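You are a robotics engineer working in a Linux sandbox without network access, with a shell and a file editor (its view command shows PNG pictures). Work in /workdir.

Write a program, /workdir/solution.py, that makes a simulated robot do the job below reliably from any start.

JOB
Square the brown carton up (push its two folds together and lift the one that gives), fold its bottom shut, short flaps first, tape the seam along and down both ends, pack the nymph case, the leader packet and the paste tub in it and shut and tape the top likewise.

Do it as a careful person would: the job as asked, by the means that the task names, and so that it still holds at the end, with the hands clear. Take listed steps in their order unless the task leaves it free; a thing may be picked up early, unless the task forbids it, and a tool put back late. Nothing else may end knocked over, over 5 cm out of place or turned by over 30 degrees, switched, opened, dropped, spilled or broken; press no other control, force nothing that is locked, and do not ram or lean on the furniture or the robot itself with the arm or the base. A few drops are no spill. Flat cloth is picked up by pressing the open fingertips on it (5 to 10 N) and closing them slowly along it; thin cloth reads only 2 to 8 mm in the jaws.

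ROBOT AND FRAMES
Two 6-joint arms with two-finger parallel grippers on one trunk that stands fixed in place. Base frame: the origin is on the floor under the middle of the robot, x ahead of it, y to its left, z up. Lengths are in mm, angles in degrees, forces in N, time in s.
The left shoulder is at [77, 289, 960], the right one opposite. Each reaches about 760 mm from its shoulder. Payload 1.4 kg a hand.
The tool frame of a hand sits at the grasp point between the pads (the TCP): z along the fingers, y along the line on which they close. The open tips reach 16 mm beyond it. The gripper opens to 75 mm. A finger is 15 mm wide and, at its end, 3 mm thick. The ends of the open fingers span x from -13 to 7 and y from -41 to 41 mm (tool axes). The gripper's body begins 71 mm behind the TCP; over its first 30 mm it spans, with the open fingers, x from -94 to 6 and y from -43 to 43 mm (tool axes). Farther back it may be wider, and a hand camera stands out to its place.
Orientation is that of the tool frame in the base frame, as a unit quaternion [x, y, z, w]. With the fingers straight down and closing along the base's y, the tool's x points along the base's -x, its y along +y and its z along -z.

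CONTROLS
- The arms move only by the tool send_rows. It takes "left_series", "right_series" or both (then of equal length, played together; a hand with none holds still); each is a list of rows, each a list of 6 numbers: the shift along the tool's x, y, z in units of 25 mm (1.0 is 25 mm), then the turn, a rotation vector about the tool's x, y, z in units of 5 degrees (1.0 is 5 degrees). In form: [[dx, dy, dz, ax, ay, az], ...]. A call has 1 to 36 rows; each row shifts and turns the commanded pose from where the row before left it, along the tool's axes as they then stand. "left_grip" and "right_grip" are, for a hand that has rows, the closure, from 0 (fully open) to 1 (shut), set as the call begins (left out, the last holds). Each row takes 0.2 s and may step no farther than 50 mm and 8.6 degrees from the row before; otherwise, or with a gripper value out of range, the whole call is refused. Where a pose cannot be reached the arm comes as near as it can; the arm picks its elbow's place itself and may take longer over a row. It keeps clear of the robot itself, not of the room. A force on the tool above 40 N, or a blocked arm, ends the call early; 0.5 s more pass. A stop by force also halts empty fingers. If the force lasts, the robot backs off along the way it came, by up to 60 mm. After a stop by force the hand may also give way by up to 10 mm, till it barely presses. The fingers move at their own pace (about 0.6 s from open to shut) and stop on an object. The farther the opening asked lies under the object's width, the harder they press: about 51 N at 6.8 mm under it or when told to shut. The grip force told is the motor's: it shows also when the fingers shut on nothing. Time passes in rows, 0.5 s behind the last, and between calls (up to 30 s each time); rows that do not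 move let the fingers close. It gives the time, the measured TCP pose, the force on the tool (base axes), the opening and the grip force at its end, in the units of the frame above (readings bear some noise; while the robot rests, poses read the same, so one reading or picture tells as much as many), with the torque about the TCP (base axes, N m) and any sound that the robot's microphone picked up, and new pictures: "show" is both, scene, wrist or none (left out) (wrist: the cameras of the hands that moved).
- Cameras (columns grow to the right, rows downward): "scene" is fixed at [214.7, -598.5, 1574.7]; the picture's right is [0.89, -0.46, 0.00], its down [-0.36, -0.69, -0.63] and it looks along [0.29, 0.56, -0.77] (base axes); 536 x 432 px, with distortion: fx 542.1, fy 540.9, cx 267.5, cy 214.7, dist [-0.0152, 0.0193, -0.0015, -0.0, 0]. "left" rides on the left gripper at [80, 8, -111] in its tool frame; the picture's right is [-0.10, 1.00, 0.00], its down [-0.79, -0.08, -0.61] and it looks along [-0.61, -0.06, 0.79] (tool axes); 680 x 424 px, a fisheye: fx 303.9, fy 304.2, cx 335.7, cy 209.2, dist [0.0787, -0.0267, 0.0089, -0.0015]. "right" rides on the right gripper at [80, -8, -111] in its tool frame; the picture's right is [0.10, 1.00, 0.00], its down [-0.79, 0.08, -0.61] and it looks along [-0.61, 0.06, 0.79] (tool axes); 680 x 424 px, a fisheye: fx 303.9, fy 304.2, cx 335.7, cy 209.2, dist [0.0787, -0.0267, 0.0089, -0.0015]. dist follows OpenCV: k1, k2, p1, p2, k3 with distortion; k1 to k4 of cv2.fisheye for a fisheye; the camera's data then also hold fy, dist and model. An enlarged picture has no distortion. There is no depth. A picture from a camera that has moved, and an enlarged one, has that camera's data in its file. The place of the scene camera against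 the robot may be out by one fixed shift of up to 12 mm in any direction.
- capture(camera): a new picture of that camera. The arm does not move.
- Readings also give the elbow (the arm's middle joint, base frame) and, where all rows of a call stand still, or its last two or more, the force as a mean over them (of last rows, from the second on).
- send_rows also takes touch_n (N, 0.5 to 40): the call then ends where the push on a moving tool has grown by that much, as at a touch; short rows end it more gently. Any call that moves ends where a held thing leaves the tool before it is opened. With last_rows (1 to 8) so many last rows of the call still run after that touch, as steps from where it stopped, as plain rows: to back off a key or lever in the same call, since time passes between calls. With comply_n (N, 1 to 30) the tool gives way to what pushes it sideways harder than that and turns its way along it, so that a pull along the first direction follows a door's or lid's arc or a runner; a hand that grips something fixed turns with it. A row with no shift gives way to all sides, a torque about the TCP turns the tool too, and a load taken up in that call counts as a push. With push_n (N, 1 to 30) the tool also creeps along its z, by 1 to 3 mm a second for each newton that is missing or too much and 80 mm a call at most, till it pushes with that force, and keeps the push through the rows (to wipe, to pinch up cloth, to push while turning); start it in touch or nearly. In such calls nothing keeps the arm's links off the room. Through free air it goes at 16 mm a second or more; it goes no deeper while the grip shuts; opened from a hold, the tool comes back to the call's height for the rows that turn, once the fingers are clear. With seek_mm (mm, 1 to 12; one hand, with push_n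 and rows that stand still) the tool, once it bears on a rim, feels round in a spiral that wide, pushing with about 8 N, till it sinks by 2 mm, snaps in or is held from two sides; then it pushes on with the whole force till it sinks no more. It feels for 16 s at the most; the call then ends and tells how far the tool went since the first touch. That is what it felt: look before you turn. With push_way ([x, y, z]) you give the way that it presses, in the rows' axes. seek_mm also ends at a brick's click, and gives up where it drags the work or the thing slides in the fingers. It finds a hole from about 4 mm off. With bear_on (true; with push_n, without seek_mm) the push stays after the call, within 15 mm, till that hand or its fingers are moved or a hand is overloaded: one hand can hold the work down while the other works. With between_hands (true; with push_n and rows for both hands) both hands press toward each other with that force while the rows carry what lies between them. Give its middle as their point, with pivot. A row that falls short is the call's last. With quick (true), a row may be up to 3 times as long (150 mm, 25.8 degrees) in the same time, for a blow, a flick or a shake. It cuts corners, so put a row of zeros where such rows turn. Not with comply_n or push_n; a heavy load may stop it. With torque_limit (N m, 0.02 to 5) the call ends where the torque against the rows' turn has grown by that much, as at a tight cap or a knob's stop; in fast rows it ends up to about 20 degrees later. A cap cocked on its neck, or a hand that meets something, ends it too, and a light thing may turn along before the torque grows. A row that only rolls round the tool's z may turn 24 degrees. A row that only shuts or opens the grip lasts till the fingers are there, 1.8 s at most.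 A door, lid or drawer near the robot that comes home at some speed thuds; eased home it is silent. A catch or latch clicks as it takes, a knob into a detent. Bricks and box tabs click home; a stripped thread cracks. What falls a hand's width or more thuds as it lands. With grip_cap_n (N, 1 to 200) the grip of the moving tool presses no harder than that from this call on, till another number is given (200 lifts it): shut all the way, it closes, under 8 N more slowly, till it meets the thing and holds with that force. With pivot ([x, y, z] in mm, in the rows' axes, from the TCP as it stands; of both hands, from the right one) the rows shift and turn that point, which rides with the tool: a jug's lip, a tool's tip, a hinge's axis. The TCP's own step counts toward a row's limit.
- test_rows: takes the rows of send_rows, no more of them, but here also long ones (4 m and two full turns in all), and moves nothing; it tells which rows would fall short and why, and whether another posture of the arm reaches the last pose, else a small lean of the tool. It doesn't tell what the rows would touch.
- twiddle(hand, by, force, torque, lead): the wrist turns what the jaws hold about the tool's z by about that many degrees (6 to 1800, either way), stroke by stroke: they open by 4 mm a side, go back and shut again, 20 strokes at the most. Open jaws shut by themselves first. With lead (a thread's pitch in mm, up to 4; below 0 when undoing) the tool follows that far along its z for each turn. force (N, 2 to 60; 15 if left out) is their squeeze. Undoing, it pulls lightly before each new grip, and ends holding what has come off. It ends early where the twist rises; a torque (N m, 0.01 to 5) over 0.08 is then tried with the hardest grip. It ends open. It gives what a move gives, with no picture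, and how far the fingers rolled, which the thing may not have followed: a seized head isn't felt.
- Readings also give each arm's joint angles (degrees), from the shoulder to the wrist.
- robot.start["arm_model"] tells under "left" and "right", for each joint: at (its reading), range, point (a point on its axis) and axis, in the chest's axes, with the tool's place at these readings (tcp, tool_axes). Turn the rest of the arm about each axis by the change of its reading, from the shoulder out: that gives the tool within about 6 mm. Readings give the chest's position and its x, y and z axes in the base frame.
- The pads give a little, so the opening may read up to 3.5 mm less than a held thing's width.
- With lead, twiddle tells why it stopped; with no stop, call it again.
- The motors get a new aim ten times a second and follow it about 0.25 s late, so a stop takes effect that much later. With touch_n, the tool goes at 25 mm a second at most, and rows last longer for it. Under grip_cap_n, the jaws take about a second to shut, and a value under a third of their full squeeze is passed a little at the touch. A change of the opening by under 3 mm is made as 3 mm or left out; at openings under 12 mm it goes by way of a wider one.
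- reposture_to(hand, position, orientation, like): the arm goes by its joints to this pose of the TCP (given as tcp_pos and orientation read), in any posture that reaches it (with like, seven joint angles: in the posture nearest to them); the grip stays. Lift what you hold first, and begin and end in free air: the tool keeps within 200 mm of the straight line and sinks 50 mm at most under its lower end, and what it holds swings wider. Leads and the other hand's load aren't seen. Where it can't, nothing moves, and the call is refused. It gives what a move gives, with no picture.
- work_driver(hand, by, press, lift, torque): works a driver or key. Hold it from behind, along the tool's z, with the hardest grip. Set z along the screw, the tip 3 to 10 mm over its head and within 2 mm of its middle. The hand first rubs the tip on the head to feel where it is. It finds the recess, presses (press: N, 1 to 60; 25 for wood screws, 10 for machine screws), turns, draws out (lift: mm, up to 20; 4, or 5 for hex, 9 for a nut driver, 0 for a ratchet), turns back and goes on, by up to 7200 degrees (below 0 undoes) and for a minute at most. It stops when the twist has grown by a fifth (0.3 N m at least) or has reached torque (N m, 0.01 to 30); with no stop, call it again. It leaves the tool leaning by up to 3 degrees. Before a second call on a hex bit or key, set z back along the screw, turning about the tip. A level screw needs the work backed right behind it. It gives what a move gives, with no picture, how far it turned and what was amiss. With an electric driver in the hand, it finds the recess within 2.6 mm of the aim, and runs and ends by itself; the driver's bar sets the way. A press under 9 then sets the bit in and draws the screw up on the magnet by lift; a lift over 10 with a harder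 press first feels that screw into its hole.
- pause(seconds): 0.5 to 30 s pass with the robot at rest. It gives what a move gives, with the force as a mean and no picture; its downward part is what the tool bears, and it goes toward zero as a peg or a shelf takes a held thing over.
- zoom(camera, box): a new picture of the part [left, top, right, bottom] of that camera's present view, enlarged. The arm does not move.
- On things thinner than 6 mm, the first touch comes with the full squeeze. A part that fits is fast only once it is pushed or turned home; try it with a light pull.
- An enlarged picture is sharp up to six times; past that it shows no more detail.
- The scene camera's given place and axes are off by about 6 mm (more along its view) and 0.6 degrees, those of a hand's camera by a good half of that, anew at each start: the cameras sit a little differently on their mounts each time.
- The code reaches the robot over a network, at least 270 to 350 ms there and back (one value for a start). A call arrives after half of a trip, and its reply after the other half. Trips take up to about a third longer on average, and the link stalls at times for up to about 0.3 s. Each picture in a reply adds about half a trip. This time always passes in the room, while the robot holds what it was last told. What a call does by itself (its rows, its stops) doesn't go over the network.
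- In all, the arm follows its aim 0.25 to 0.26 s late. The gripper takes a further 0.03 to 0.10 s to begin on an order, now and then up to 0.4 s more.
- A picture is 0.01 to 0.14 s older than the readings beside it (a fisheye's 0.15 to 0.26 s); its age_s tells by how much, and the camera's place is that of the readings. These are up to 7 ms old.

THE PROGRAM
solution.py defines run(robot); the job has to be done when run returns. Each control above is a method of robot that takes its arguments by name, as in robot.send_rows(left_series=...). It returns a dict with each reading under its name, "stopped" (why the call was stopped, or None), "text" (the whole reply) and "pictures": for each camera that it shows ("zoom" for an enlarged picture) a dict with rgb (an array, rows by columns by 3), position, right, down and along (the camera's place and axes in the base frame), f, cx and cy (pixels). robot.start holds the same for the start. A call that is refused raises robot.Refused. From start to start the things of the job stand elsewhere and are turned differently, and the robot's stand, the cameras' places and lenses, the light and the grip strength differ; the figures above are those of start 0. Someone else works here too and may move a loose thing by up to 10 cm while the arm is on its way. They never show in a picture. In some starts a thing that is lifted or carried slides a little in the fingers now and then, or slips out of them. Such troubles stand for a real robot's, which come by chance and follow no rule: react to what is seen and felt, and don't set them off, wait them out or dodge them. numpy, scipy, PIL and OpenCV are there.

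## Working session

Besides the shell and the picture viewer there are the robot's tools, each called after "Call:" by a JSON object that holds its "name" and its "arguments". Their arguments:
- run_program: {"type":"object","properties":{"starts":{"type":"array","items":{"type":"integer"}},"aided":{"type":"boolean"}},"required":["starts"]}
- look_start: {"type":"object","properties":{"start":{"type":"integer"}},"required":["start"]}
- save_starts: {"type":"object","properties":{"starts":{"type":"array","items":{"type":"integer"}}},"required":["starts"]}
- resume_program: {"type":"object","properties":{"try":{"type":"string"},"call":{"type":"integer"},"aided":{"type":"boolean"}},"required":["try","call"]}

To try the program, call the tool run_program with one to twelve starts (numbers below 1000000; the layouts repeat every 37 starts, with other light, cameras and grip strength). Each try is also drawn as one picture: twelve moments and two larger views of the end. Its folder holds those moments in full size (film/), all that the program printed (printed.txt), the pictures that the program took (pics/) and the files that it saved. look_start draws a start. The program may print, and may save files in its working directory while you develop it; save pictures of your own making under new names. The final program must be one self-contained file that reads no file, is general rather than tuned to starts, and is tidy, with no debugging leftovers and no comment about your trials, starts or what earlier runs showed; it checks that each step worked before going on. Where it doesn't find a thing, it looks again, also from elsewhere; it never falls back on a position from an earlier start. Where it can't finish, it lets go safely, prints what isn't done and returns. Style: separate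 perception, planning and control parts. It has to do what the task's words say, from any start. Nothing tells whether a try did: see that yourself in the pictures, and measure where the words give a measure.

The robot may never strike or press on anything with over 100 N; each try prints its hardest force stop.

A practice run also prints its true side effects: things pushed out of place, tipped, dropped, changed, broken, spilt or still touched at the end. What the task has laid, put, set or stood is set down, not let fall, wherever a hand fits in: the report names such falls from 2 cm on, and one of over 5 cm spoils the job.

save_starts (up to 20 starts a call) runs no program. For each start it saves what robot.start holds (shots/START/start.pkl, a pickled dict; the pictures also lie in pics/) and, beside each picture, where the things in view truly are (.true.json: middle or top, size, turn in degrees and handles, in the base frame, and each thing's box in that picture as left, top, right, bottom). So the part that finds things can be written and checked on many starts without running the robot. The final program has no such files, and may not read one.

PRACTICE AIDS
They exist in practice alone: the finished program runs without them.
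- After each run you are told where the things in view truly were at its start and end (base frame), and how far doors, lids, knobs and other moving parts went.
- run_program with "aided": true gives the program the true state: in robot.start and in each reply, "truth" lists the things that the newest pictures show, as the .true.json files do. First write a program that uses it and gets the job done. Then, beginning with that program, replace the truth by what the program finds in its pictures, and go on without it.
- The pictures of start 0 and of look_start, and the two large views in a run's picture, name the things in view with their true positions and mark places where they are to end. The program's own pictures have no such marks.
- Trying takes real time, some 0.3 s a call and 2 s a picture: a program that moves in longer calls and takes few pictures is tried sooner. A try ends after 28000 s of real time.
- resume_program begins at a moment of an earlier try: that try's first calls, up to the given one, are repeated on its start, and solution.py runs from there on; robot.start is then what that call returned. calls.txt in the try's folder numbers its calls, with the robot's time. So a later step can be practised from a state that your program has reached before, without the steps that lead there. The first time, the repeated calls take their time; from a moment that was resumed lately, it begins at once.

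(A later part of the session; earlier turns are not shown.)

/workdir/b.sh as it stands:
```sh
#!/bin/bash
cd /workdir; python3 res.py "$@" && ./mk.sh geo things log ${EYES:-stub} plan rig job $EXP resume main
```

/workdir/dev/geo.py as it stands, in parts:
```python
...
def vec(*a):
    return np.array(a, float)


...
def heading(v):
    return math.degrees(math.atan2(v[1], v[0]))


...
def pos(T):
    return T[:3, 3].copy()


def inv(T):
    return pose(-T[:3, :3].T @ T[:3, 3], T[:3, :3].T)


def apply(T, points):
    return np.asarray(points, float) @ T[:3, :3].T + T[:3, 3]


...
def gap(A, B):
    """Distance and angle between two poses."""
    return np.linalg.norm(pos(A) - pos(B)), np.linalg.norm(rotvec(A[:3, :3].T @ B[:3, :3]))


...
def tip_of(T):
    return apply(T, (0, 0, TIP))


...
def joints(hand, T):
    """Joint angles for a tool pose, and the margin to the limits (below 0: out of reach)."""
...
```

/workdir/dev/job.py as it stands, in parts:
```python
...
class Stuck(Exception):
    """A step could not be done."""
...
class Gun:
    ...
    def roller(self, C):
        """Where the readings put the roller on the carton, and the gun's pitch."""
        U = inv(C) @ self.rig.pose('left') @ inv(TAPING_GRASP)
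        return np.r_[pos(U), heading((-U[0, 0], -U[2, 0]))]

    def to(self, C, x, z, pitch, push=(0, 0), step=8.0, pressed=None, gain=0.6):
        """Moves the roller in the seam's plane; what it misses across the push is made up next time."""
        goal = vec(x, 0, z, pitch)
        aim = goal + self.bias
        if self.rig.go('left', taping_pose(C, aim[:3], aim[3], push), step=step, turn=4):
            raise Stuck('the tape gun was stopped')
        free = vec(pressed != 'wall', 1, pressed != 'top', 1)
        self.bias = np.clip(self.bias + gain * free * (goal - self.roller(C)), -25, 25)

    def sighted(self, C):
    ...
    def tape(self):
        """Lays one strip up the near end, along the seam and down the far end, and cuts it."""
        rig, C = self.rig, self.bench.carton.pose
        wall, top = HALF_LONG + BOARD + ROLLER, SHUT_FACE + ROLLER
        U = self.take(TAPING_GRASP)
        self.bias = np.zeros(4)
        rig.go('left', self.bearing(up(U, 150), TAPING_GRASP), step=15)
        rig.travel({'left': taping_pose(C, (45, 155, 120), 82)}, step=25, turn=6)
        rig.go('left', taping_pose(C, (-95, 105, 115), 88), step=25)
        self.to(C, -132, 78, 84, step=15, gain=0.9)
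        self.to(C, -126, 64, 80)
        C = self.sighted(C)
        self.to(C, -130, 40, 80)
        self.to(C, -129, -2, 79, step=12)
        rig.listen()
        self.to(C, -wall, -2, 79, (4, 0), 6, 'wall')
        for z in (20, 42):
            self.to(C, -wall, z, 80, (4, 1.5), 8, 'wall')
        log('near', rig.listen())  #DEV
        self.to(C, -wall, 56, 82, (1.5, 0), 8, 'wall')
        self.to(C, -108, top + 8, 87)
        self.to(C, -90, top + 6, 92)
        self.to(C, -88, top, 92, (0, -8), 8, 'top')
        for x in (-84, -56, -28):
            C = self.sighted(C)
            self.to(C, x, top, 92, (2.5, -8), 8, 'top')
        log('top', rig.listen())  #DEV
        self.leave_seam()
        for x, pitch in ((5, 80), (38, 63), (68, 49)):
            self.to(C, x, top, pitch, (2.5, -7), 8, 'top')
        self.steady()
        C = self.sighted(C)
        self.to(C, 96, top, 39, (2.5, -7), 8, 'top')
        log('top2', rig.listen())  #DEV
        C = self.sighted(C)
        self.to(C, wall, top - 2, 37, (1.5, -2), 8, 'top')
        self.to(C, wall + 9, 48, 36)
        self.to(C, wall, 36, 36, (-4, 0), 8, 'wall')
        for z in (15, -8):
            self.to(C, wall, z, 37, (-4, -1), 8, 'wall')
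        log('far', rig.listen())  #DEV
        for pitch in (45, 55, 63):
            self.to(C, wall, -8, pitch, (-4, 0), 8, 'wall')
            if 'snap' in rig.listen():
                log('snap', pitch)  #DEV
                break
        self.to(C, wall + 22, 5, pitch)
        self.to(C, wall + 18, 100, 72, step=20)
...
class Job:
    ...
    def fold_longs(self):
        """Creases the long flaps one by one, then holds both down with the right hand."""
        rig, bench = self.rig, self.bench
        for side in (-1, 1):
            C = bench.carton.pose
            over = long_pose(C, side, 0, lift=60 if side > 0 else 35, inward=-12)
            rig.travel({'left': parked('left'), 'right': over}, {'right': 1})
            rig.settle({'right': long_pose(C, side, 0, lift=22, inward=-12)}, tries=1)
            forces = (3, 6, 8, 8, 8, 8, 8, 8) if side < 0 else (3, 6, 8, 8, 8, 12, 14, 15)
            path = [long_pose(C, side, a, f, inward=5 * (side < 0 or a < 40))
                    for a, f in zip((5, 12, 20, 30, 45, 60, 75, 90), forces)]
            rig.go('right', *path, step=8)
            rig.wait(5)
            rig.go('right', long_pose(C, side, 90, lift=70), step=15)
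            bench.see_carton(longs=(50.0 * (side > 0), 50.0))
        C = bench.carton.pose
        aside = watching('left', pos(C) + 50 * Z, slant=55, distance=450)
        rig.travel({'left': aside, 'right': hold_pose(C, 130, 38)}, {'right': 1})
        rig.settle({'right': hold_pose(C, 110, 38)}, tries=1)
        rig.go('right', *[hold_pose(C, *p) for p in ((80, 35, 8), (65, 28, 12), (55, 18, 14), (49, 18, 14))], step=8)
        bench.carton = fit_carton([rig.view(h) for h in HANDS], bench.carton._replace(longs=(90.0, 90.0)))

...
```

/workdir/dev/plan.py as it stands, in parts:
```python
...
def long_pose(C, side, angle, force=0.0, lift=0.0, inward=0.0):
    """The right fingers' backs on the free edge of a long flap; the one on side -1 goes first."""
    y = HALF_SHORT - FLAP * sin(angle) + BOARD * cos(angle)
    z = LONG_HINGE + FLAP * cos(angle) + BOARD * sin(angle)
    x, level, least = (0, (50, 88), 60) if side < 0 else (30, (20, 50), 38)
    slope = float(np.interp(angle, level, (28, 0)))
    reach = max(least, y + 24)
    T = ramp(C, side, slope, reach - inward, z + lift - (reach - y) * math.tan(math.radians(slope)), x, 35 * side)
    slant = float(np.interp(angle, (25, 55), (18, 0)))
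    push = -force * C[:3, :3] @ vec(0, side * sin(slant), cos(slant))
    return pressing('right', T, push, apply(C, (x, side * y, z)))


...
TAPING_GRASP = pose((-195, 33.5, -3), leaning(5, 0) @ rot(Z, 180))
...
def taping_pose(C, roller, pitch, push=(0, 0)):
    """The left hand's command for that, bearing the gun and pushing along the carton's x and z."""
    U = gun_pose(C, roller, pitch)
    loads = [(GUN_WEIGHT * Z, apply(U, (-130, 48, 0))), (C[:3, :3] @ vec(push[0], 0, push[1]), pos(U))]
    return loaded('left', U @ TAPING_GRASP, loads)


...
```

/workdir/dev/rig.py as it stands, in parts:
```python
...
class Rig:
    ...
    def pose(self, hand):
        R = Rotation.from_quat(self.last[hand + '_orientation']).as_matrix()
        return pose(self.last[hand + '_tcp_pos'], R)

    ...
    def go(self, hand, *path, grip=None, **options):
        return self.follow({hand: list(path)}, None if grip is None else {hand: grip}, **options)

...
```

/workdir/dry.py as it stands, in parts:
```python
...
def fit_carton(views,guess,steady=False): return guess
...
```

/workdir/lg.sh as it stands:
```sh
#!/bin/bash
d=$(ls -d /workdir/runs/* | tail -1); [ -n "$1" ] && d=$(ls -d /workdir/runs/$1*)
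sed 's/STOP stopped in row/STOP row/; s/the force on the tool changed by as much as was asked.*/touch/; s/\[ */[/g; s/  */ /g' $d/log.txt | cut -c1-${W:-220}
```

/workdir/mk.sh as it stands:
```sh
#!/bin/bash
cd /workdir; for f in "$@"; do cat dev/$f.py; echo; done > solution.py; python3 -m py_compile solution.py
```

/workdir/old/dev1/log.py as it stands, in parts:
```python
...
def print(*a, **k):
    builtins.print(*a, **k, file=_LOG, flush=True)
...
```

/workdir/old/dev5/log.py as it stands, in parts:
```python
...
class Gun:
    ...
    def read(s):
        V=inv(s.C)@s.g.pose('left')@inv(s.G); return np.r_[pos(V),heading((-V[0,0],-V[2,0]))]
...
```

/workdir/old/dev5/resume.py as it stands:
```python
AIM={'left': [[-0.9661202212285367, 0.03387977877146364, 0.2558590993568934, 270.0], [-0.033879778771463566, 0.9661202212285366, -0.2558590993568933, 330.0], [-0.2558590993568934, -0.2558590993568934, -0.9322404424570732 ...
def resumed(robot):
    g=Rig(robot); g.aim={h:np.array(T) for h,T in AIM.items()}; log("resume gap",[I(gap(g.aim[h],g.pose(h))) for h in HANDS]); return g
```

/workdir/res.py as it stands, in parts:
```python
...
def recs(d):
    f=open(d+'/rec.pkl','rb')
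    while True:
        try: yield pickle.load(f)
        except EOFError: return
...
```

View /workdir/view/m.png

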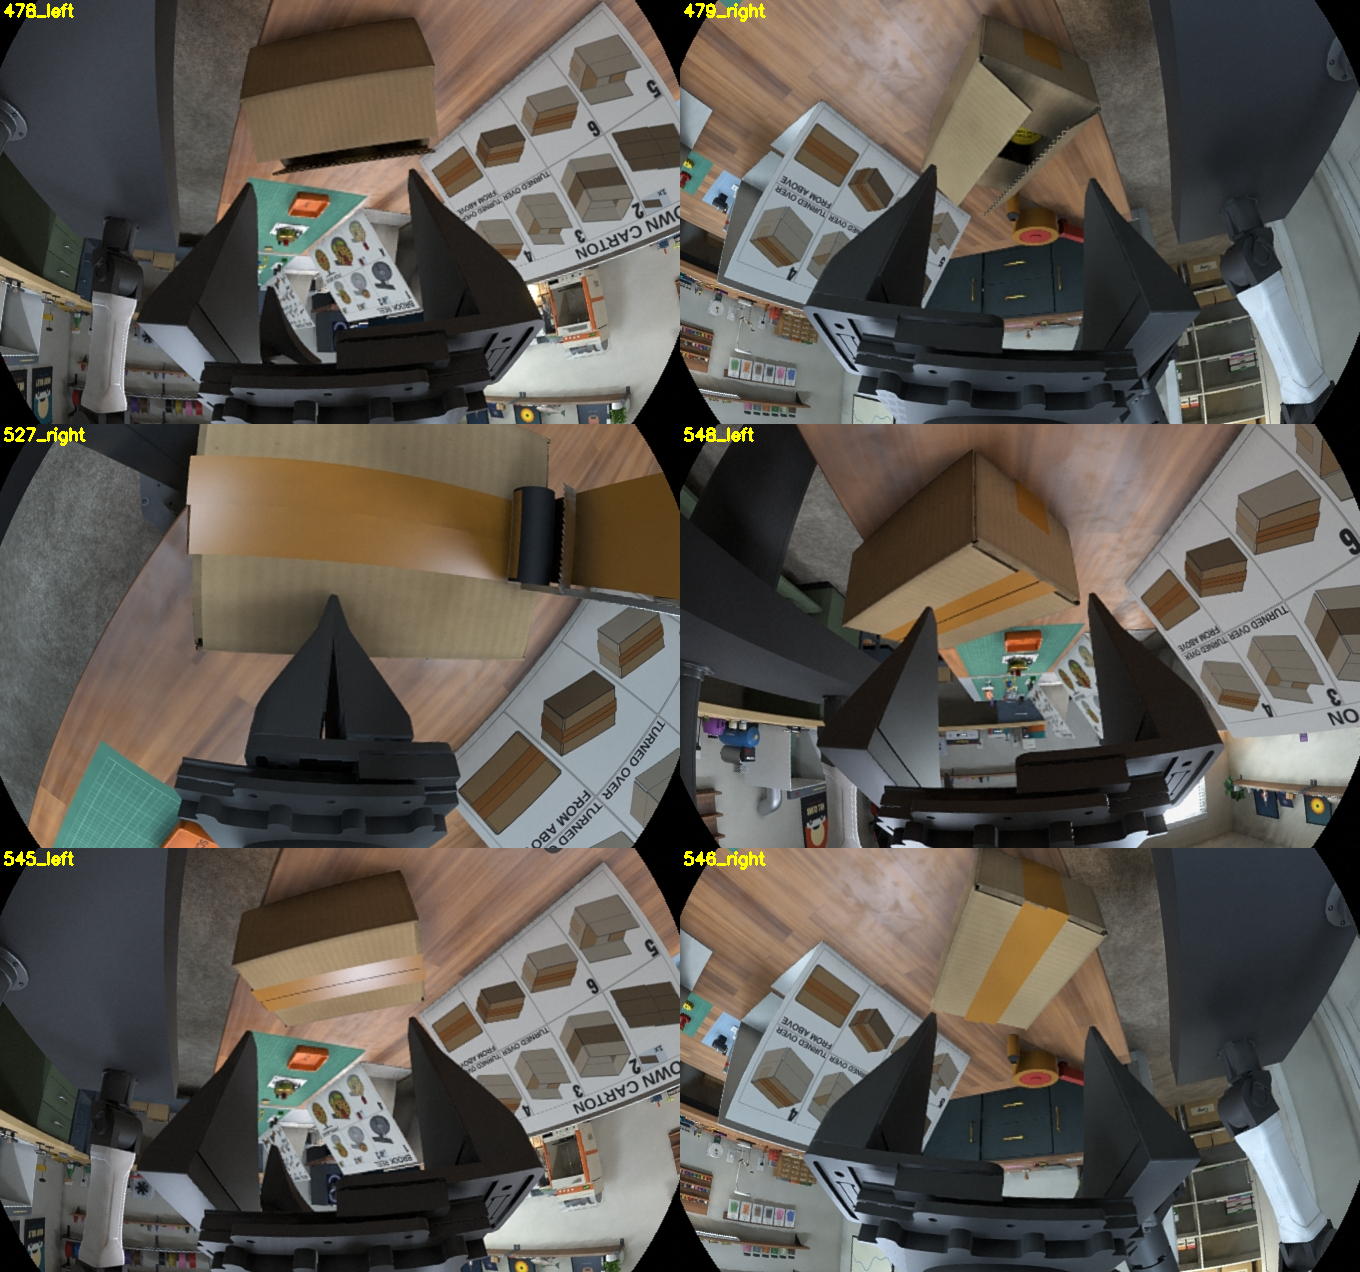

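```bash
cd /workdir; cat > env.py <<'E'
import os,glob,pickle,sys
from res import recs
_src=''.join(open(f'/workdir/dev/{n}.py').read()+'\n' for n in ('geo','things','plan'))
exec(_src)
np.set_printoptions(precision=1, suppress=True, linewidth=200)
def I(v): return ','.join(str(int(round(x))) for x in v)
def rundir(r): return glob.glob(f'/workdir/runs/{r}*')[0]
def rpose(r,h): return pose(r[h+'_tcp_pos'],Rotation.from_quat(r[h+'_orientation']).as_matrix())
E
cat > a.py <<'E'
from env import *
for run in sys.argv[1:]:
  C=None
  for r in recs(rundir(run)):
    if r[0]=='call' and r[1]=='fit_carton' and r[4] is not None: C=r[4][0]
    if r[0]=='call' and r[1]=='find_roller': print('    true',I(r[4]))
    if r[0]=='move':
        if r[2]['stopped'] and 'limit' in r[2]['stopped']: print(r[2])
        if r[3]=='to':
            U=inv(C)@rpose(r[2],'left')@inv(TAPING_GRASP); S=inv(C)@r[1]['left']@inv(TAPING_GRASP)
            print(round(r[2]['clock']),'roller',I(pos(U)),'pitch',round(heading((-U[0,0],-U[2,0]))),'axis',I(100*U[:3,2]),'sent',I(pos(S)),'F',I(C[:3,:3].T@r[2]['left_force']),r[2].get('heard',''))
E
python3 a.py 071 074
```

```text
497 roller -136,1,69 pitch 93 axis 0,100,1 sent -146,-21,101 F 1,2,-5 
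499 roller -124,-2,64 pitch 92 axis -1,100,0 sent -137,-23,94 F 0,-2,-2 
    true -137,-15,61
501 roller -120,11,44 pitch 92 axis -1,100,0 sent -132,-9,74 F -1,-2,-2 
503 roller -120,15,-2 pitch 92 axis -1,100,1 sent -133,-9,28 F 0,0,-2 
505 roller -98,9,0 pitch 93 axis -1,100,0 sent -68,-4,31 F -5,-2,-3 
507 roller -97,0,34 pitch 93 axis -1,100,-5 sent -67,-9,64 F -4,-1,-7 rip
508 roller -91,2,56 pitch 94 axis -1,100,-7 sent -67,-1,79 F -4,1,-5 
510 roller -93,15,55 pitch 92 axis -2,100,-4 sent -96,6,76 F -1,0,-5 
511 roller -94,16,66 pitch 90 axis -2,100,-3 sent -104,3,92 F -1,-1,-6 
512 roller -81,15,68 pitch 90 axis -2,100,-3 sent -85,0,94 F 0,0,-5 
515 roller -82,17,58 pitch 91 axis 0,100,-1 sent -88,39,44 F -2,2,6 rip
    true -100,6,60
517 roller -51,17,58 pitch 95 axis -3,100,-1 sent -52,40,42 F -1,1,6 rip
    true -59,5,61
519 roller -27,16,58 pitch 95 axis -5,100,-1 sent -40,36,41 F -2,4,6 rip
    true -37,6,60
521 roller -10,9,57 pitch 94 axis -3,100,-1 sent -23,31,42 F -2,4,5 rip
528 roller 32,6,57 pitch 82 axis -4,100,-3 sent 22,18,50 F -1,3,3 rip, rip
532 roller 64,-1,57 pitch 65 axis -4,100,-6 sent 70,11,45 F -1,1,8 rip, rip
534 roller 78,8,55 pitch 46 axis -6,100,-3 sent 106,13,34 F -2,0,9 
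    true 64,8,60
542 roller 96,-2,52 pitch 35 axis -3,100,-1 sent 138,-4,24 F -5,1,8 rip
    true 78,8,59
544 roller 142,-8,36 pitch 40 axis -3,100,-2 sent 136,-6,47 F -3,1,-3 rip
545 roller 126,-4,34 pitch 32 axis -2,100,1 sent 118,-1,52 F -3,1,-3 
547 roller 118,-5,31 pitch 31 axis -1,100,1 sent 88,9,63 F 7,-2,-4 rip
548 roller 118,-7,9 pitch 35 axis 0,100,1 sent 89,5,34 F 6,-2,-4 rip
550 roller 117,-9,-13 pitch 37 axis 0,100,1 sent 88,3,10 F 4,1,-2 rip
551 roller 116,-12,-15 pitch 44 axis 0,100,0 sent 79,2,10 F 6,-1,-6 
553 roller 118,-14,-11 pitch 55 axis -2,100,-1 sent 74,1,3 F 9,-1,-2 snap
555 roller 149,-11,-8 pitch 58 axis -1,100,-1 sent 146,-12,2 F -3,2,-4 
558 roller 149,-12,90 pitch 73 axis 0,100,-2 sent 151,-15,103 F 0,1,-6 
{'stopped': 'stopped in row 25 (right hand): the force on the tool passed its limit at 43 N (the readings are from after the stop); the commanded pose is now the measured one', 'clock': 886.3, 'left_tcp_pos': [287.5, 381.5, 1030.6], 'left_orientation': [0.005, 0.995, -0.007, 0.099], 'left_force': [0.6, 0.1, 0.3], 'left_moment': [0.04, -0.01, 0.03], 'left_gripper_width': 74.7, 'left_grip_force': 0.1, 'left_joint angles': [-19.4, -6.1, 0.0, 97.8, 77.8, 85.4, -19.5], 'left_elbow': [52.0, 297.0, 1222.8], 'right_tcp_pos': [364.7, 71.6, 851.1], 'right_orientation': [0.338, 0.842, 0.395, -0.145], 'right_force': [2.4, -1.2, 5.0], 'right_moment': [-0.38, -0.2, 0.02], 'right_gripper_width': 0.0, 'right_grip_force': 0.1, 'right_joint angles': [34.0, 36.7, 0.0, 111.0, -2.3, 51.7, 90.1], 'right_elbow': [206.9, -201.0, 1172.0], "right joints allow a turn about the tool's z of": [20.0, -210.0], 'chest position': [-0.1, -0.0, 959.9], 'chest axes': [[1.0, 0.0, 0.0001], [0.0, 1.0, 0.0001], [-0.0001, -0.0001, 1.0]], 'stops so far': '1, the hardest at 43 N',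 'stopped in row 25 (right hand)': 'the force on the tool passed its limit at 43 N (the readings are from after the stop); the commanded pose is now the measured one'}
943 roller -139,26,65 pitch 86 axis -1,100,1 sent -157,-5,98 F 0,2,-6 
945 roller -129,-1,65 pitch 80 axis -2,100,1 sent -142,-30,97 F 1,3,-4 
    true -140,-4,65
947 roller -121,1,44 pitch 80 axis -2,100,1 sent -132,-26,73 F 0,-1,-2 
949 roller -115,3,-2 pitch 79 axis -1,100,1 sent -129,-26,29 F 0,0,-3 
951 roller -103,-5,4 pitch 79 axis 0,100,-1 sent -70,-26,29 F -4,-1,-8 rip
952 roller -103,-12,36 pitch 81 axis 0,100,-6 sent -71,-27,57 F -3,0,-6 rip
954 roller -94,-9,57 pitch 82 axis -1,100,-9 sent -71,-19,70 F -4,-1,-7 
956 roller -99,6,53 pitch 82 axis -1,100,-6 sent -99,-4,66 F -1,-3,-4 
957 roller -106,13,60 pitch 84 axis 0,100,-3 sent -109,-5,82 F 0,0,-6 
958 roller -91,9,62 pitch 90 axis 2,100,-2 sent -83,-10,85 F 0,3,-5 
960 roller -89,2,57 pitch 89 axis 1,100,-2 sent -84,29,37 F -2,1,5 rip
    true -104,-4,59
962 roller -59,5,58 pitch 94 axis -1,100,-3 sent -48,36,37 F 0,0,4 rip
    true -57,-2,60
964 roller -30,13,58 pitch 97 axis -4,100,-2 sent -43,37,37 F -1,0,4 rip
    true -39,3,60
966 roller -10,12,57 pitch 95 axis -2,100,0 sent -19,35,38 F -3,3,4 rip
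973 roller 33,8,56 pitch 84 axis -4,100,-1 sent 20,19,46 F -2,4,2 rip, rip
976 roller 62,-5,57 pitch 66 axis -4,100,-4 sent 58,8,44 F -2,1,4 rip, rip
979 roller 76,-2,56 pitch 49 axis -5,100,-4 sent 86,10,34 F -2,0,8 rip
    true 66,4,60
987 roller 89,-5,55 pitch 36 axis -3,100,-2 sent 115,0,25 F -3,1,7 
    true 76,5,59
989 roller 118,-8,53 pitch 36 axis -2,100,-2 sent 115,-2,51 F -3,2,-3 rip
990 roller 122,-7,50 pitch 32 axis -1,100,-1 sent 110,1,57 F -3,1,-4 
992 roller 112,-8,52 pitch 30 axis -2,100,0 sent 80,13,60 F 8,1,2 
993 roller 112,-24,47 pitch 29 axis -8,100,-2 sent 79,12,19 F 12,2,14 
995 roller 112,-30,32 pitch 29 axis -16,99,-3 sent 74,20,-15 F 16,1,19 
997 roller 112,-28,36 pitch 44 axis -16,98,-10 sent 63,32,-19 F 13,0,26 
999 roller 121,10,-22 pitch 64 axis -4,100,-4 sent 61,38,-27 F 8,1,2 snap
1002 roller 145,6,-14 pitch 62 axis -1,100,-1 sent 136,12,-14 F -2,1,-4 
1004 roller 137,-3,90 pitch 74 axis 1,100,-2 sent 140,1,91 F 0,0,-6 
```

```bash
cd /workdir; cat > a.py <<'E'
from env import *
prev=None
for r in recs(rundir('074')):
    if r[0]=='call' and r[1]=='fit_carton' and r[4] is not None: C=r[4][0]
    if r[0]=='move':
        if r[2]['stopped'] and 'limit' in r[2]['stopped']: break
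        prev=r
S=prev[1]['right']; trim=prev[5]['right']
path=[long_pose(C,1,a,f,inward=5*(a<40)) for a,f in zip((5,12,20,30,45,60,75,90),(3,6,8,8,8,12,14,15))]
n=0
for a,T in zip((5,12,20,30,45,60,75,90),path):
    T=pose(pos(T)+pos(trim),trim[:3,:3]@T[:3,:3]); d,t=gap(S,T); n+=max(1,math.ceil(max(d/8,t/8))); S=T
    N=inv(C)@long_pose(C,1,a,0,inward=5*(a<40))
    print(a,n,I(pos(T)),'tip',I(tip_of(N)),'corners',I(apply(N,(-94,43,-71))),I(apply(N,(-94,-43,-71))),I(apply(N,(-94,43,-101))),I(apply(N,(-94,-43,-101))),'cam',I(apply(N,(80,-8,-111))),I(joints('right',T)[0]))
N=inv(C)@rpose(r[2],'right'); print('after',I(tip_of(N)),I(apply(N,(-94,43,-71))),I(apply(N,(-94,-43,-71))))
E
python3 a.py; W=150 ./lg.sh 071 | grep fold_longs; ls runs/074_start10/film
```

```text
5 6 332,118,886 tip 26,96,104 corners 57,-2,192 -14,-26,149 43,-10,218 -27,-33,174 cam -66,135,216 50,29,97,25,84,87
12 9 335,103,878 tip 26,87,103 corners 57,-11,191 -14,-34,148 43,-19,217 -27,-42,173 cam -66,127,215 49,29,98,26,85,86
20 11 338,90,871 tip 26,78,101 corners 57,-20,189 -14,-44,145 43,-28,215 -27,-51,171 cam -66,117,213 47,29,99,27,85,85
30 13 347,81,870 tip 26,66,103 corners 57,-45,173 -14,-61,127 43,-57,198 -27,-72,151 cam -66,87,220 43,29,103,20,75,86
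45 15 355,74,866 tip 26,55,101 corners 57,-70,142 -14,-74,93 43,-87,163 -27,-91,114 cam -66,47,219 37,32,108,10,60,89
60 19 357,62,844 tip 26,46,89 corners 57,-82,121 -14,-82,71 43,-101,140 -27,-101,91 cam -66,28,207 35,35,110,6,56,89
75 22 354,59,823 tip 26,46,73 corners 57,-82,104 -14,-82,55 43,-101,123 -27,-101,74 cam -66,28,190 35,38,111,4,56,90
90 25 353,57,803 tip 26,46,55 corners 57,-82,86 -14,-82,37 43,-101,105 -27,-101,56 cam -66,28,172 34,41,111,2,57,90
after 28,40,63 56,-88,94 -15,-87,45
#405 fold_longs l 285,375,1037 d5,-5,2 r-1,-2,-1 F0,0,1 w75 m7 r 430,-46,1000 d-3,5,1 r2,1,-1 F-1,0,0 w0 m40 
#406 fold_longs r 432,-47,988 d-1,4,2 r1,0,0 F1,0,1 w0 m43 
#407 fold_longs r 434,-48,986 d1,3,0 r0,0,0 F0,2,0 w0 m44 
#413 fold_longs r 396,-6,914 d9,-1,21 r0,-5,-1 F-3,-3,12 w0 m43 
#421 fold_longs r 400,-3,977 d3,4,-4 r1,-1,0 F0,0,0 w0 m39 
#430 fold_longs l 284,376,1037 d4,-4,2 r-1,-1,0 F1,1,1 w75 m7 r 317,151,1022 d0,-1,-2 r0,-1,1 F-1,0,0 w0 m28 
#432 fold_longs r 316,150,981 d-2,-3,-5 r-1,0,1 F2,3,0 w0 m28 
#433 fold_longs r 319,154,984 d2,2,-2 r0,-1,0 F-1,0,-1 w0 m27 
#439 fold_longs r 362,83,910 d11,16,41 r9,-3,1 F-8,-7,32 w0 m27 
#447 fold_longs r 370,92,983 d7,5,3 r1,-1,-1 F2,2,0 w0 m26 
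#456 fold_longs l 256,250,1105 d5,-3,1 r0,-1,1 F0,0,3 w75 m5 r 389,100,995 d2,0,1 r0,-2,0 F-3,-2,-1 w0 m29 
#457 fold_longs r 388,100,977 d2,0,4 r0,0,0 F1,1,1 w0 m29 
#458 fold_longs r 388,101,974 d2,1,1 r0,-1,0 F0,1,1 w0 m29 
#462 fold_longs r 393,82,907 d0,19,28 r8,1,0 F-2,0,13 w0 m33 
00_584s.png
01_617s.png
02_651s.png
03_686s.png
04_724s.png
05_763s.png
06_846s.png
07_892s.png
08_941s.png
09_992s.png
10_1044s.png
11_1059s.png
```

```bash
cd /workdir; python3 - <<'E'
import re
p='dev/job.py'; s=open(p).read()
s=s.replace('''    def to(self, C, x, z, pitch, push=(0, 0), step=8.0, pressed=None, gain=0.6):
        """Moves the roller in the seam's plane; what it misses across the push is made up next time."""
        goal = vec(x, 0, z, pitch)
        aim = goal + self.bias
        if self.rig.go('left', taping_pose(C, aim[:3], aim[3], push), step=step, turn=4):
            raise Stuck('the tape gun was stopped')
        free = vec(pressed != 'wall', 1, pressed != 'top', 1)
        self.bias = np.clip(self.bias + gain * free * (goal - self.roller(C)), -25, 25)
''','''    def to(self, C, x, z, pitch, push=(0, 0), step=8.0, pressed=None, within=None):
        """Moves the roller in the seam's plane; what it misses across the push is made up next time."""
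        goal, free = vec(x, 0, z, pitch), vec(pressed != 'wall', 1, pressed != 'top', 1)
        for _ in range(1 if within is None else 4):
            aim = goal + self.bias
            if self.rig.go('left', taping_pose(C, aim[:3], aim[3], push), step=step, turn=4):
                raise Stuck('the tape gun was stopped')
            missed = free * (goal - self.roller(C))
            self.bias = np.clip(self.bias + 0.6 * missed, -30, 30)
            if within is not None and np.abs(missed[:3]).max() < within:
                return
''')
s=s.replace("self.to(C, -132, 78, 84, step=15, gain=0.9)\n        self.to(C, -126, 64, 80)","self.to(C, -132, 78, 84, step=15)\n        self.to(C, -128, 64, 80, within=8)")
s=s.replace("self.to(C, -108, top + 8, 87)\n","self.to(C, -110, top + 9, 87, within=8)\n")
s=s.replace('''        self.to(C, wall, top - 2, 37, (1.5, -2), 8, 'top')
        self.to(C, wall + 9, 48, 36)
        self.to(C, wall, 36, 36, (-4, 0), 8, 'wall')
''','''        self.to(C, 102, top, 38, (2.5, -6), 8, 'top', within=9)
        self.to(C, wall + 12, top - 4, 38)
        self.to(C, wall + 13, 36, 38, within=6)
        self.to(C, wall, 36, 38, (-4, 0), 8, 'wall')
''')
s=s.replace("self.to(C, wall, z, 37, (-4, -1), 8, 'wall')","self.to(C, wall, z, 38, (-4, -1), 8, 'wall')")
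s=s.replace('''            forces = (3, 6, 8, 8, 8, 8, 8, 8) if side < 0 else (3, 6, 8, 8, 8, 12, 14, 15)
            path = [long_pose(C, side, a, f, inward=5 * (side < 0 or a < 40))
                    for a, f in zip((5, 12, 20, 30, 45, 60, 75, 90), forces)]
''','''            last = ((60, 8), (75, 8), (90, 8)) if side < 0 else ((60, 11), (72, 12), (82, 12))
            path = [long_pose(C, side, a, f, inward=5 * (side < 0 or a < 40))
                    for a, f in ((5, 3), (12, 6), (20, 8), (30, 8), (45, 8), *last)]
''')
open(p,'w').write(s)
p='dev/plan.py'; s=open(p).read()
s=s.replace("slope = float(np.interp(angle, level, (28, 0)))","slope = float(np.interp(angle, level, (28, 2 + 2 * side)))")
open(p,'w').write(s)
E
cat > pr.sh <<'E'
#!/bin/bash
# short digest of a run
W=${W:-150} /workdir/lg.sh $1 | grep -E '^==|^!!|!STOP|!|^ > fit_carton|pinch|^near|^top|^far|snap [0-9]|^folds|^drag|^aside|Error|Stuck' | grep -v '^ > fit_carton.*L90' | cut -c1-${W:-150}
E
chmod +x pr.sh; ./b.sh - 0 9
```

```text
(no output)
```

Call:
{"name": "run_program", "arguments": {"starts": [3,34,17], "aided": true}}

```text
start 3: the program ran to its end; ended at 359 s after 173 calls; force stops 2, the hardest at 57 N; side effects: none; picture: runs/075_start3/film.png
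truly, at the start (base frame, mm): brown carton middle [372.0, 325.0, 732.0], turned -79.0 degrees; nymph case middle [582.0, -89.0, 743.0], turned 87.0 degrees; brown carton inside top [333.0, 317.0, 803.0], turned -79.0 degrees; leader packet middle [324.0, -5.0, 744.0], turned 12.0 degrees; paste tub middle [255.0, -86.0, 746.0], turned -126.0 degrees; brown carton back bottom flap middle [320.0, 172.0, 741.0], turned to 0.0 degrees (shut 90.0, open 0.0); brown carton left bottom flap middle [290.0, 339.0, 738.0], turned to 0.0 degrees (shut 90.0, open 0.0); brown carton front bottom flap middle [292.0, 309.0, 732.0], turned to 0.0 degrees (shut 90.0, open 0.0); brown carton back wall middle [399.0, 187.0, 741.0], turned to 178.0 degrees (shut 90.0, open 0.0); brown carton left wall middle [366.0, 354.0, 738.0], turned to 2.0 degrees (shut 90.0, open 0.0); brown carton left top flap middle [442.0, 369.0, 738.0], turned to 0.0 degrees (shut 90.0, open 0.0); brown carton front top flap middle [452.0, 341.0, 732.0], turned to 0.0 degrees (shut 90.0, open 0.0); brown carton back top flap middle [479.0, 203.0, 741.0], turned to 0.0 degrees (shut 90.0, open 0.0); scrap tray middle [410.0, -255.0, 741.0], turned -87.0 degrees; red tape gun middle [422.0, 532.0, 759.0], turned 2.0 degrees; carton leaflet middle [631.0, 235.0, 863.0], turned -92.0 degrees
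truly, at the end (base frame, mm): brown carton middle [412.0, -81.0, 732.0], turned -87.0 degrees; nymph case middle [512.0, -227.0, 743.0], turned 94.0 degrees; leader packet middle [308.0, -360.0, 744.0], turned 59.0 degrees; paste tub middle [308.0, -238.0, 746.0], turned -91.0 degrees; brown carton back bottom flap middle [331.0, -79.0, 875.0], turned to 0.4 degrees (shut 90.0, open 0.0); brown carton back wall middle [412.0, -75.0, 875.0], turned to 87.5 degrees (shut 90.0, open 0.0); brown carton right bottom flap middle [340.0, -183.0, 803.0], turned to 0.3 degrees (shut 90.0, open 0.0); brown carton right wall middle [418.0, -179.0, 804.0], turned to 92.5 degrees (shut 90.0, open 0.0); brown carton left bottom flap middle [329.0, 20.0, 804.0], turned to -0.1 degrees (shut 90.0, open 0.0); brown carton back top flap middle [493.0, -70.0, 875.0], turned to -0.1 degrees (shut 90.0, open 0.0); brown carton left wall middle [407.0, 24.0, 804.0], turned to 92.5 degrees (shut 90.0, open 0.0); brown carton front bottom flap middle [331.0, -85.0, 732.0], turned to 0.6 degrees (shut 90.0, open 0.0); brown carton right top flap middle [495.0, -175.0, 803.0], turned to 0.6 degrees (shut 90.0, open 0.0); brown carton left top flap middle [484.0, 27.0, 804.0], turned to 1.1 degrees (shut 90.0, open 0.0); scrap tray middle [410.0, -255.0, 741.0], turned -87.0 degrees; brown carton front top flap middle [494.0, -77.0, 732.0], turned to 0.1 degrees (shut 90.0, open 0.0)
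truly, parts that move: brown carton back bottom flap turns from 90 (shut) to 0 (open) degrees: 0 at the start, 0 to 0.5 on the way, 0.4 at the end; brown carton left bottom flap turns from 90 (shut) to 0 (open) degrees: 0 at the start, -0.1 to 0 on the way, -0.1 at the end; brown carton front bottom flap turns from 90 (shut) to 0 (open) degrees: 0 at the start, 0 to 0.7 on the way, 0.6 at the end; brown carton back wall turns from 90 (shut) to 0 (open) degrees: 178 at the start, 45 to 178 on the way, 87.5 at the end; brown carton left wall turns from 90 (shut) to 0 (open) degrees: 2 at the start, 2 to 135 on the way, 92.5 at the end; brown carton left top flap turns from 90 (shut) to 0 (open) degrees: 0 at the start, 0 to 1.8 on the way, 1.1 at the end; brown carton front top flap turns from 90 (shut) to 0 (open) degrees: 0 at the start, 0 to 0.2 on the way, 0.1 at the end; brown carton back top flap turns from 90 (shut) to 0 (open) degrees: 0 at the start, -0.1 to 0 on the way, -0.1 at the end
failed stand it bottom up

start 34: the program ran to its end; ended at 378 s after 178 calls; force stops 0; side effects: none; picture: runs/075_start34/film.png
truly, at the start (base frame, mm): brown carton middle [517.0, 253.0, 732.0], turned -88.0 degrees; nymph case middle [733.0, -157.0, 743.0], turned -100.0 degrees; brown carton inside top [477.0, 252.0, 803.0], turned -88.0 degrees; leader packet middle [545.0, -88.0, 744.0], turned 62.0 degrees; paste tub middle [456.0, -47.0, 746.0], turned -73.0 degrees; brown carton front bottom flap middle [436.0, 250.0, 732.0], turned to 0.0 degrees (shut 90.0, open 0.0); brown carton left bottom flap middle [438.0, 280.0, 738.0], turned to 0.0 degrees (shut 90.0, open 0.0); spool nut middle [560.0, -455.0, 775.0], turned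 -90.0 degrees; brown carton back bottom flap middle [441.0, 110.0, 741.0], turned to 0.0 degrees (shut 90.0, open 0.0); reel spool middle [560.0, -455.0, 759.0], turned -130.0 degrees; brown carton right bottom flap middle [447.0, 80.0, 734.0], turned to -0.0 degrees (shut 90.0, open 0.0); reel frame middle [566.0, -455.0, 754.0], turned -90.0 degrees; brown carton left wall middle [516.0, 283.0, 738.0], turned to 2.0 degrees (shut 90.0, open 0.0); brown carton back wall middle [523.0, 114.0, 741.0], turned to 178.0 degrees (shut 90.0, open 0.0); brown carton right wall middle [524.0, 83.0, 734.0], turned to 2.0 degrees (shut 90.0, open 0.0); brown carton left top flap middle [593.0, 287.0, 738.0], turned to 0.0 degrees (shut 90.0, open 0.0)
truly, at the end (base frame, mm): brown carton middle [500.0, 112.0, 732.0], turned -82.0 degrees; nymph case middle [438.0, -432.0, 743.0], turned 87.0 degrees; leader packet middle [441.0, -221.0, 744.0], turned 88.0 degrees; paste tub middle [463.0, -320.0, 746.0], turned -61.0 degrees; brown carton back bottom flap middle [420.0, 106.0, 867.0], turned to 13.4 degrees (shut 90.0, open 0.0); brown carton left bottom flap middle [409.0, 206.0, 804.0], turned to -1.1 degrees (shut 90.0, open 0.0); brown carton back wall middle [500.0, 117.0, 875.0], turned to 88.0 degrees (shut 90.0, open 0.0); brown carton left wall middle [486.0, 216.0, 804.0], turned to 92.0 degrees (shut 90.0, open 0.0); brown carton right bottom flap middle [437.0, 3.0, 804.0], turned to 0.1 degrees (shut 90.0, open 0.0); brown carton front bottom flap middle [420.0, 101.0, 732.0], turned to 0.6 degrees (shut 90.0, open 0.0); brown carton back top flap middle [580.0, 129.0, 876.0], turned to -0.6 degrees (shut 90.0, open 0.0); brown carton right wall middle [514.0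, 14.0, 804.0], turned to 92.0 degrees (shut 90.0, open 0.0); brown carton left top flap middle [563.0, 226.0, 804.0], turned to 1.3 degrees (shut 90.0, open 0.0); brown carton right top flap middle [591.0, 25.0, 804.0], turned to -0.0 degrees (shut 90.0, open 0.0); scrap tray middle [560.0, -255.0, 741.0], turned -87.0 degrees; brown carton front top flap middle [581.0, 123.0, 732.0], turned to 0.3 degrees (shut 90.0, open 0.0)
truly, parts that move: brown carton front bottom flap turns from 90 (shut) to 0 (open) degrees: 0 at the start, 0 to 2.8 on the way, 0.6 at the end; brown carton left bottom flap turns from 90 (shut) to 0 (open) degrees: 0 at the start, -8.5 to 0 on the way, -1.1 at the end; brown carton back bottom flap turns from 90 (shut) to 0 (open) degrees: 0 at the start, 0 to 31.4 on the way, 13.4 at the end; brown carton right bottom flap turns from 90 (shut) to 0 (open) degrees: -0 at the start, -0 to 0.1 on the way, 0.1 at the end; brown carton left wall turns from 90 (shut) to 0 (open) degrees: 2 at the start, 2 to 135 on the way, 92 at the end; brown carton back wall turns from 90 (shut) to 0 (open) degrees: 178 at the start, 45 to 178 on the way, 88 at the end; brown carton right wall turns from 90 (shut) to 0 (open) degrees: 2 at the start, 2 to 135 on the way, 92 at the end; brown carton left top flap turns from 90 (shut) to 0 (open) degrees: 0 at the start, 0 to 3.2 on the way, 1.3 at the end
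failed stand it bottom up

start 17: the program ran to its end; ended at 376 s after 182 calls; force stops 1, the hardest at 52 N; side effects: none; picture: runs/075_start17/film.png
truly, at the start (base frame, mm): brown carton middle [389.0, 40.0, 732.0], turned 87.0 degrees; nymph case middle [508.0, -248.0, 743.0], turned -73.0 degrees; brown carton inside top [428.0, 38.0, 803.0], turned 87.0 degrees; leader packet middle [371.0, -201.0, 744.0], turned 71.0 degrees; paste tub middle [310.0, -293.0, 746.0], turned -174.0 degrees; brown carton left top flap middle [310.0, 14.0, 738.0], turned to 0.0 degrees (shut 90.0, open 0.0); brown carton front top flap middle [308.0, 44.0, 732.0], turned to 0.0 degrees (shut 90.0, open 0.0); brown carton back top flap middle [315.0, 184.0, 741.0], turned to 0.0 degrees (shut 90.0, open 0.0); brown carton left wall middle [387.0, 10.0, 738.0], turned to 2.0 degrees (shut 90.0, open 0.0); brown carton right top flap middle [320.0, 214.0, 734.0], turned to -0.0 degrees (shut 90.0, open 0.0); brown carton back wall middle [396.0, 180.0, 741.0], turned to 178.0 degrees (shut 90.0, open 0.0); brown carton right wall middle [398.0, 210.0, 734.0], turned to 2.0 degrees (shut 90.0, open 0.0); brown carton left bottom flap middle [465.0, 6.0, 738.0], turned to 0.0 degrees (shut 90.0, open 0.0); brown carton front bottom flap middle [470.0, 36.0, 732.0], turned to 0.0 degrees (shut 90.0, open 0.0); brown carton back bottom flap middle [477.0, 175.0, 741.0], turned to 0.0 degrees (shut 90.0, open 0.0); scrap tray middle [460.0, -405.0, 741.0], turned -87.0 degrees
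truly, at the end (base frame, mm): brown carton middle [524.0, 131.0, 732.0], turned -97.0 degrees; nymph case middle [518.0, -266.0, 743.0], turned 82.0 degrees; brown carton inside top [485.0, 136.0, 803.0], turned -97.0 degrees; leader packet middle [359.0, -395.0, 744.0], turned -94.0 degrees; paste tub middle [310.0, -293.0, 746.0], turned -174.0 degrees; brown carton back bottom flap middle [431.0, 29.0, 830.0], turned to -18.9 degrees (shut 90.0, open 0.0); brown carton left bottom flap middle [453.0, 186.0, 777.0], turned to -0.6 degrees (shut 90.0, open 0.0); brown carton right bottom flap middle [428.0, -15.0, 774.0], turned to 0.1 degrees (shut 90.0, open 0.0); brown carton front bottom flap middle [443.0, 141.0, 732.0], turned to 1.1 degrees (shut 90.0, open 0.0); brown carton back wall middle [510.0, 20.0, 818.0], turned to 143.7 degrees (shut 90.0, open 0.0); brown carton left wall middle [529.0, 176.0, 777.0], turned to 36.3 degrees (shut 90.0, open 0.0); brown carton right wall middle [505.0, -25.0, 774.0], turned to 36.3 degrees (shut 90.0, open 0.0); brown carton back top flap middle [591.0, 10.0, 819.0], turned to -1.0 degrees (shut 90.0, open 0.0); scrap tray middle [460.0, -405.0, 741.0], turned -87.0 degrees; brown carton left top flap middle [606.0, 167.0, 777.0], turned to -1.0 degrees (shut 90.0, open 0.0); red tape gun middle [498.0, 361.0, 759.0], turned -2.0 degrees
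truly, parts that move: brown carton left top flap turns from 90 (shut) to 0 (open) degrees: 0 at the start, -3.6 to 2.3 on the way, -1 at the end; brown carton front top flap turns from 90 (shut) to 0 (open) degrees: 0 at the start, 0 to 0.2 on the way, 0 at the end; brown carton back top flap turns from 90 (shut) to 0 (open) degrees: 0 at the start, -2.1 to 0.8 on the way, -1 at the end; brown carton left wall turns from 90 (shut) to 0 (open) degrees: 2 at the start, 2 to 135 on the way, 36.3 at the end; brown carton right top flap turns from 90 (shut) to 0 (open) degrees: -0 at the start, -0.3 to 2.9 on the way, 1 at the end; brown carton back wall turns from 90 (shut) to 0 (open) degrees: 178 at the start, 45 to 178 on the way, 143.7 at the end; brown carton right wall turns from 90 (shut) to 0 (open) degrees: 2 at the start, 2 to 135 on the way, 36.3 at the end; brown carton left bottom flap turns from 90 (shut) to 0 (open) degrees: 0 at the start, -8 to 0.4 on the way, -0.6 at the end
failed stand it bottom up
```

```bash
cd /workdir; for s in 3 34 17; do echo "--- $s"; W=170 ./pr.sh 075_start$s | grep -v '^drag\|^aside'; W=150 ./lg.sh 075_start$s | sed -n '/== 2/,$p' | grep '^#'; done
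```

```text
--- 3
--- 34
== 0 make room for the carton
== 1 square the carton up
folds 328 331
folds 328 328
folds 326 327
folds 326 301
 > fit_carton 444,99,804 yaw86 sh-2 S0,0 L0,0
== 2 stand it bottom up
pinch 0.0
 ! tilt 98
 > fit_carton None
 ! tilt 98
 > fit_carton None
 ! tilt 98
 > fit_carton None
!! ne 1390, in run
 raise Stuck(f'the {what} is not to be seen')
<run_path>.Stuck: the carton is not to be seen
#336 stand_up r 318,43,929 d-2,1,-19 r-2,2,1 F0,0,-1 w68 m30 
#337 stand_up r 321,47,891 d1,5,3 r2,-2,1 F-2,0,6 w67 m22 
#338 stand_up r 320,45,895 d1,4,7 r2,-2,0 F0,1,4 w67 m27 
#340 stand_up r 360,82,884 d2,4,12 r3,-2,0 F-2,0,6 w67 m29 
#341 stand_up r 360,83,883 d2,5,11 r2,-2,0 F-2,1,6 w67 m33 
#342 stand_up r 360,83,880 d2,5,9 r2,-1,1 F-4,1,8 w67 m36 
#344 stand_up r 354,65,849 d-5,-13,-33 r-7,5,0 F2,0,3 w0 m24 
#348 stand_up r 356,77,901 d-4,-11,-31 r-6,4,0 F0,0,-2 w0 m37 
#353 stand_up r 472,-58,931 d0,-10,-24 r-7,3,0 F-2,-1,0 w0 m63 
#354 stand_up r 467,-61,922 d-5,-13,-26 r-8,4,-1 F-1,0,1 w0 m64 
#356 stand_up r 472,-51,940 d-1,-3,-8 r-1,1,0 F2,1,0 w0 m71 
#357 stand_up r 471,-50,926 d-1,-2,-4 r-1,1,0 F-1,-1,2 w0 m72 
#358 let_go r 472,-49,926 d0,-1,-4 r0,0,0 F-1,0,1 w38 m72 
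#360 let_go r 442,-78,1016 d7,4,-4 r0,-1,0 F0,0,-2 w38 m57 
#363 watch l 379,170,1066 d3,-1,-6 r-1,-1,-1 F-3,1,-2 w74 m10 r 383,-103,1070 d7,5,-2 r1,-1,-1 F-3,-1,-3 w75 m12 
#366 watch l 407,124,1050 d-3,18,-6 r3,0,-1 F-2,12,-3 w74 m6 r 405,-58,1050 d-5,-16,-5 r-4,1,0 F-2,-13,-1 w74 m8 
#372 overview l 328,490,1026 d0,1,-9 r-1,0,1 F2,2,1 w74 m6 r 328,-487,1040 d0,1,5 r0,1,-1 F2,-1,2 w75 m5 
#377 overview l 279,172,1030 d-1,2,-5 r-1,0,-2 F1,-1,2 w74 m9 r 280,-167,1034 d0,3,-1 r0,1,2 F2,1,1 w75 m10 
--- 17
== 0 make room for the carton
== 1 square the carton up
#100 fetch_flat l 320,184,759 d7,-3,-1 r0,-2,1 F-1,1,8 w0 m23 r 397,7,761 d4,2,-1 r1,-1,0 F-2,-3,3 w0 m68 !STOP row 5 (left hand): the force on the tool passed its limit 
folds 326 328
folds 326 326
folds 324 324
folds 324 298
 > fit_carton 428,22,804 yaw90 sh-2 S0,0 L0,0
== 2 stand it bottom up
pinch 4.2
 > fit_carton None
 > fit_carton None
 > fit_carton None
!! ne 1390, in run
 raise Stuck(f'the {what} is not to be seen')
<run_path>.Stuck: the carton is not to be seen
#336 stand_up r 308,-46,935 d0,-1,-13 r-1,2,0 F1,1,-1 w68 m12 
#338 stand_up r 309,-44,887 d0,0,-1 r0,-1,0 F-1,1,4 w68 m7 
#339 stand_up r 346,-1,881 d2,5,9 r3,-3,0 F-2,0,5 w67 m14 
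#340 stand_up r 347,-1,881 d3,5,10 r2,-2,0 F-2,2,3 w67 m19 
#341 stand_up r 347,-1,880 d3,5,8 r1,-1,0 F-2,2,5 w67 m19 
#343 stand_up r 344,-7,877 d-1,-1,-5 r-1,1,1 F-1,0,5 w4 m8 
#347 stand_up r 344,-4,916 d-2,-7,-16 r-3,2,0 F2,0,-2 w2 m20 
#352 stand_up r 418,-21,947 d9,-1,-8 r-3,-2,2 F-4,-3,3 w2 m65 
#353 stand_up r 414,-18,940 d5,2,-8 r-2,0,2 F-3,-1,6 w2 m66 
#354 stand_up r 411,-22,943 d2,-1,-5 r-1,0,1 F1,1,2 w2 m67 
#356 stand_up r 403,-17,928 d-5,4,-2 r1,1,1 F-4,0,7 w2 m64 
#357 let_go r 403,-27,920 d-6,-7,-10 r-2,2,-2 F0,0,1 w37 m64 
#358 let_go r 373,-67,1007 d-4,-8,-12 r-2,2,-3 F0,0,-2 w37 m52 
#361 watch l 316,201,1070 d14,4,-2 r-1,0,1 F0,0,-1 w75 m12 r 297,-86,1058 d-5,-4,-14 r-1,3,-3 F-2,-2,-1 w75 m12 
#364 watch l 347,136,1056 d11,5,0 r-1,0,-1 F-2,5,-1 w75 m9 r 325,-33,1040 d-11,-17,-15 r-4,4,-2 F-3,-6,-4 w75 m5 
#370 overview l 340,494,1028 d12,6,-7 r-1,0,1 F1,1,1 w75 m8 r 318,-496,1027 d-10,-8,-8 r-2,4,-4 F3,-1,1 w75 m5 
#375 overview l 290,171,1037 d10,1,2 r-1,0,-2 F1,0,-1 w75 m11 r 272,-180,1022 d-8,-10,-13 r-2,4,-1 F2,1,0 w75 m6 sed: read error on /workdir/runs/075_start3: Is a directory
sed: read error on /workdir/runs/075_start3: Is a directory
```

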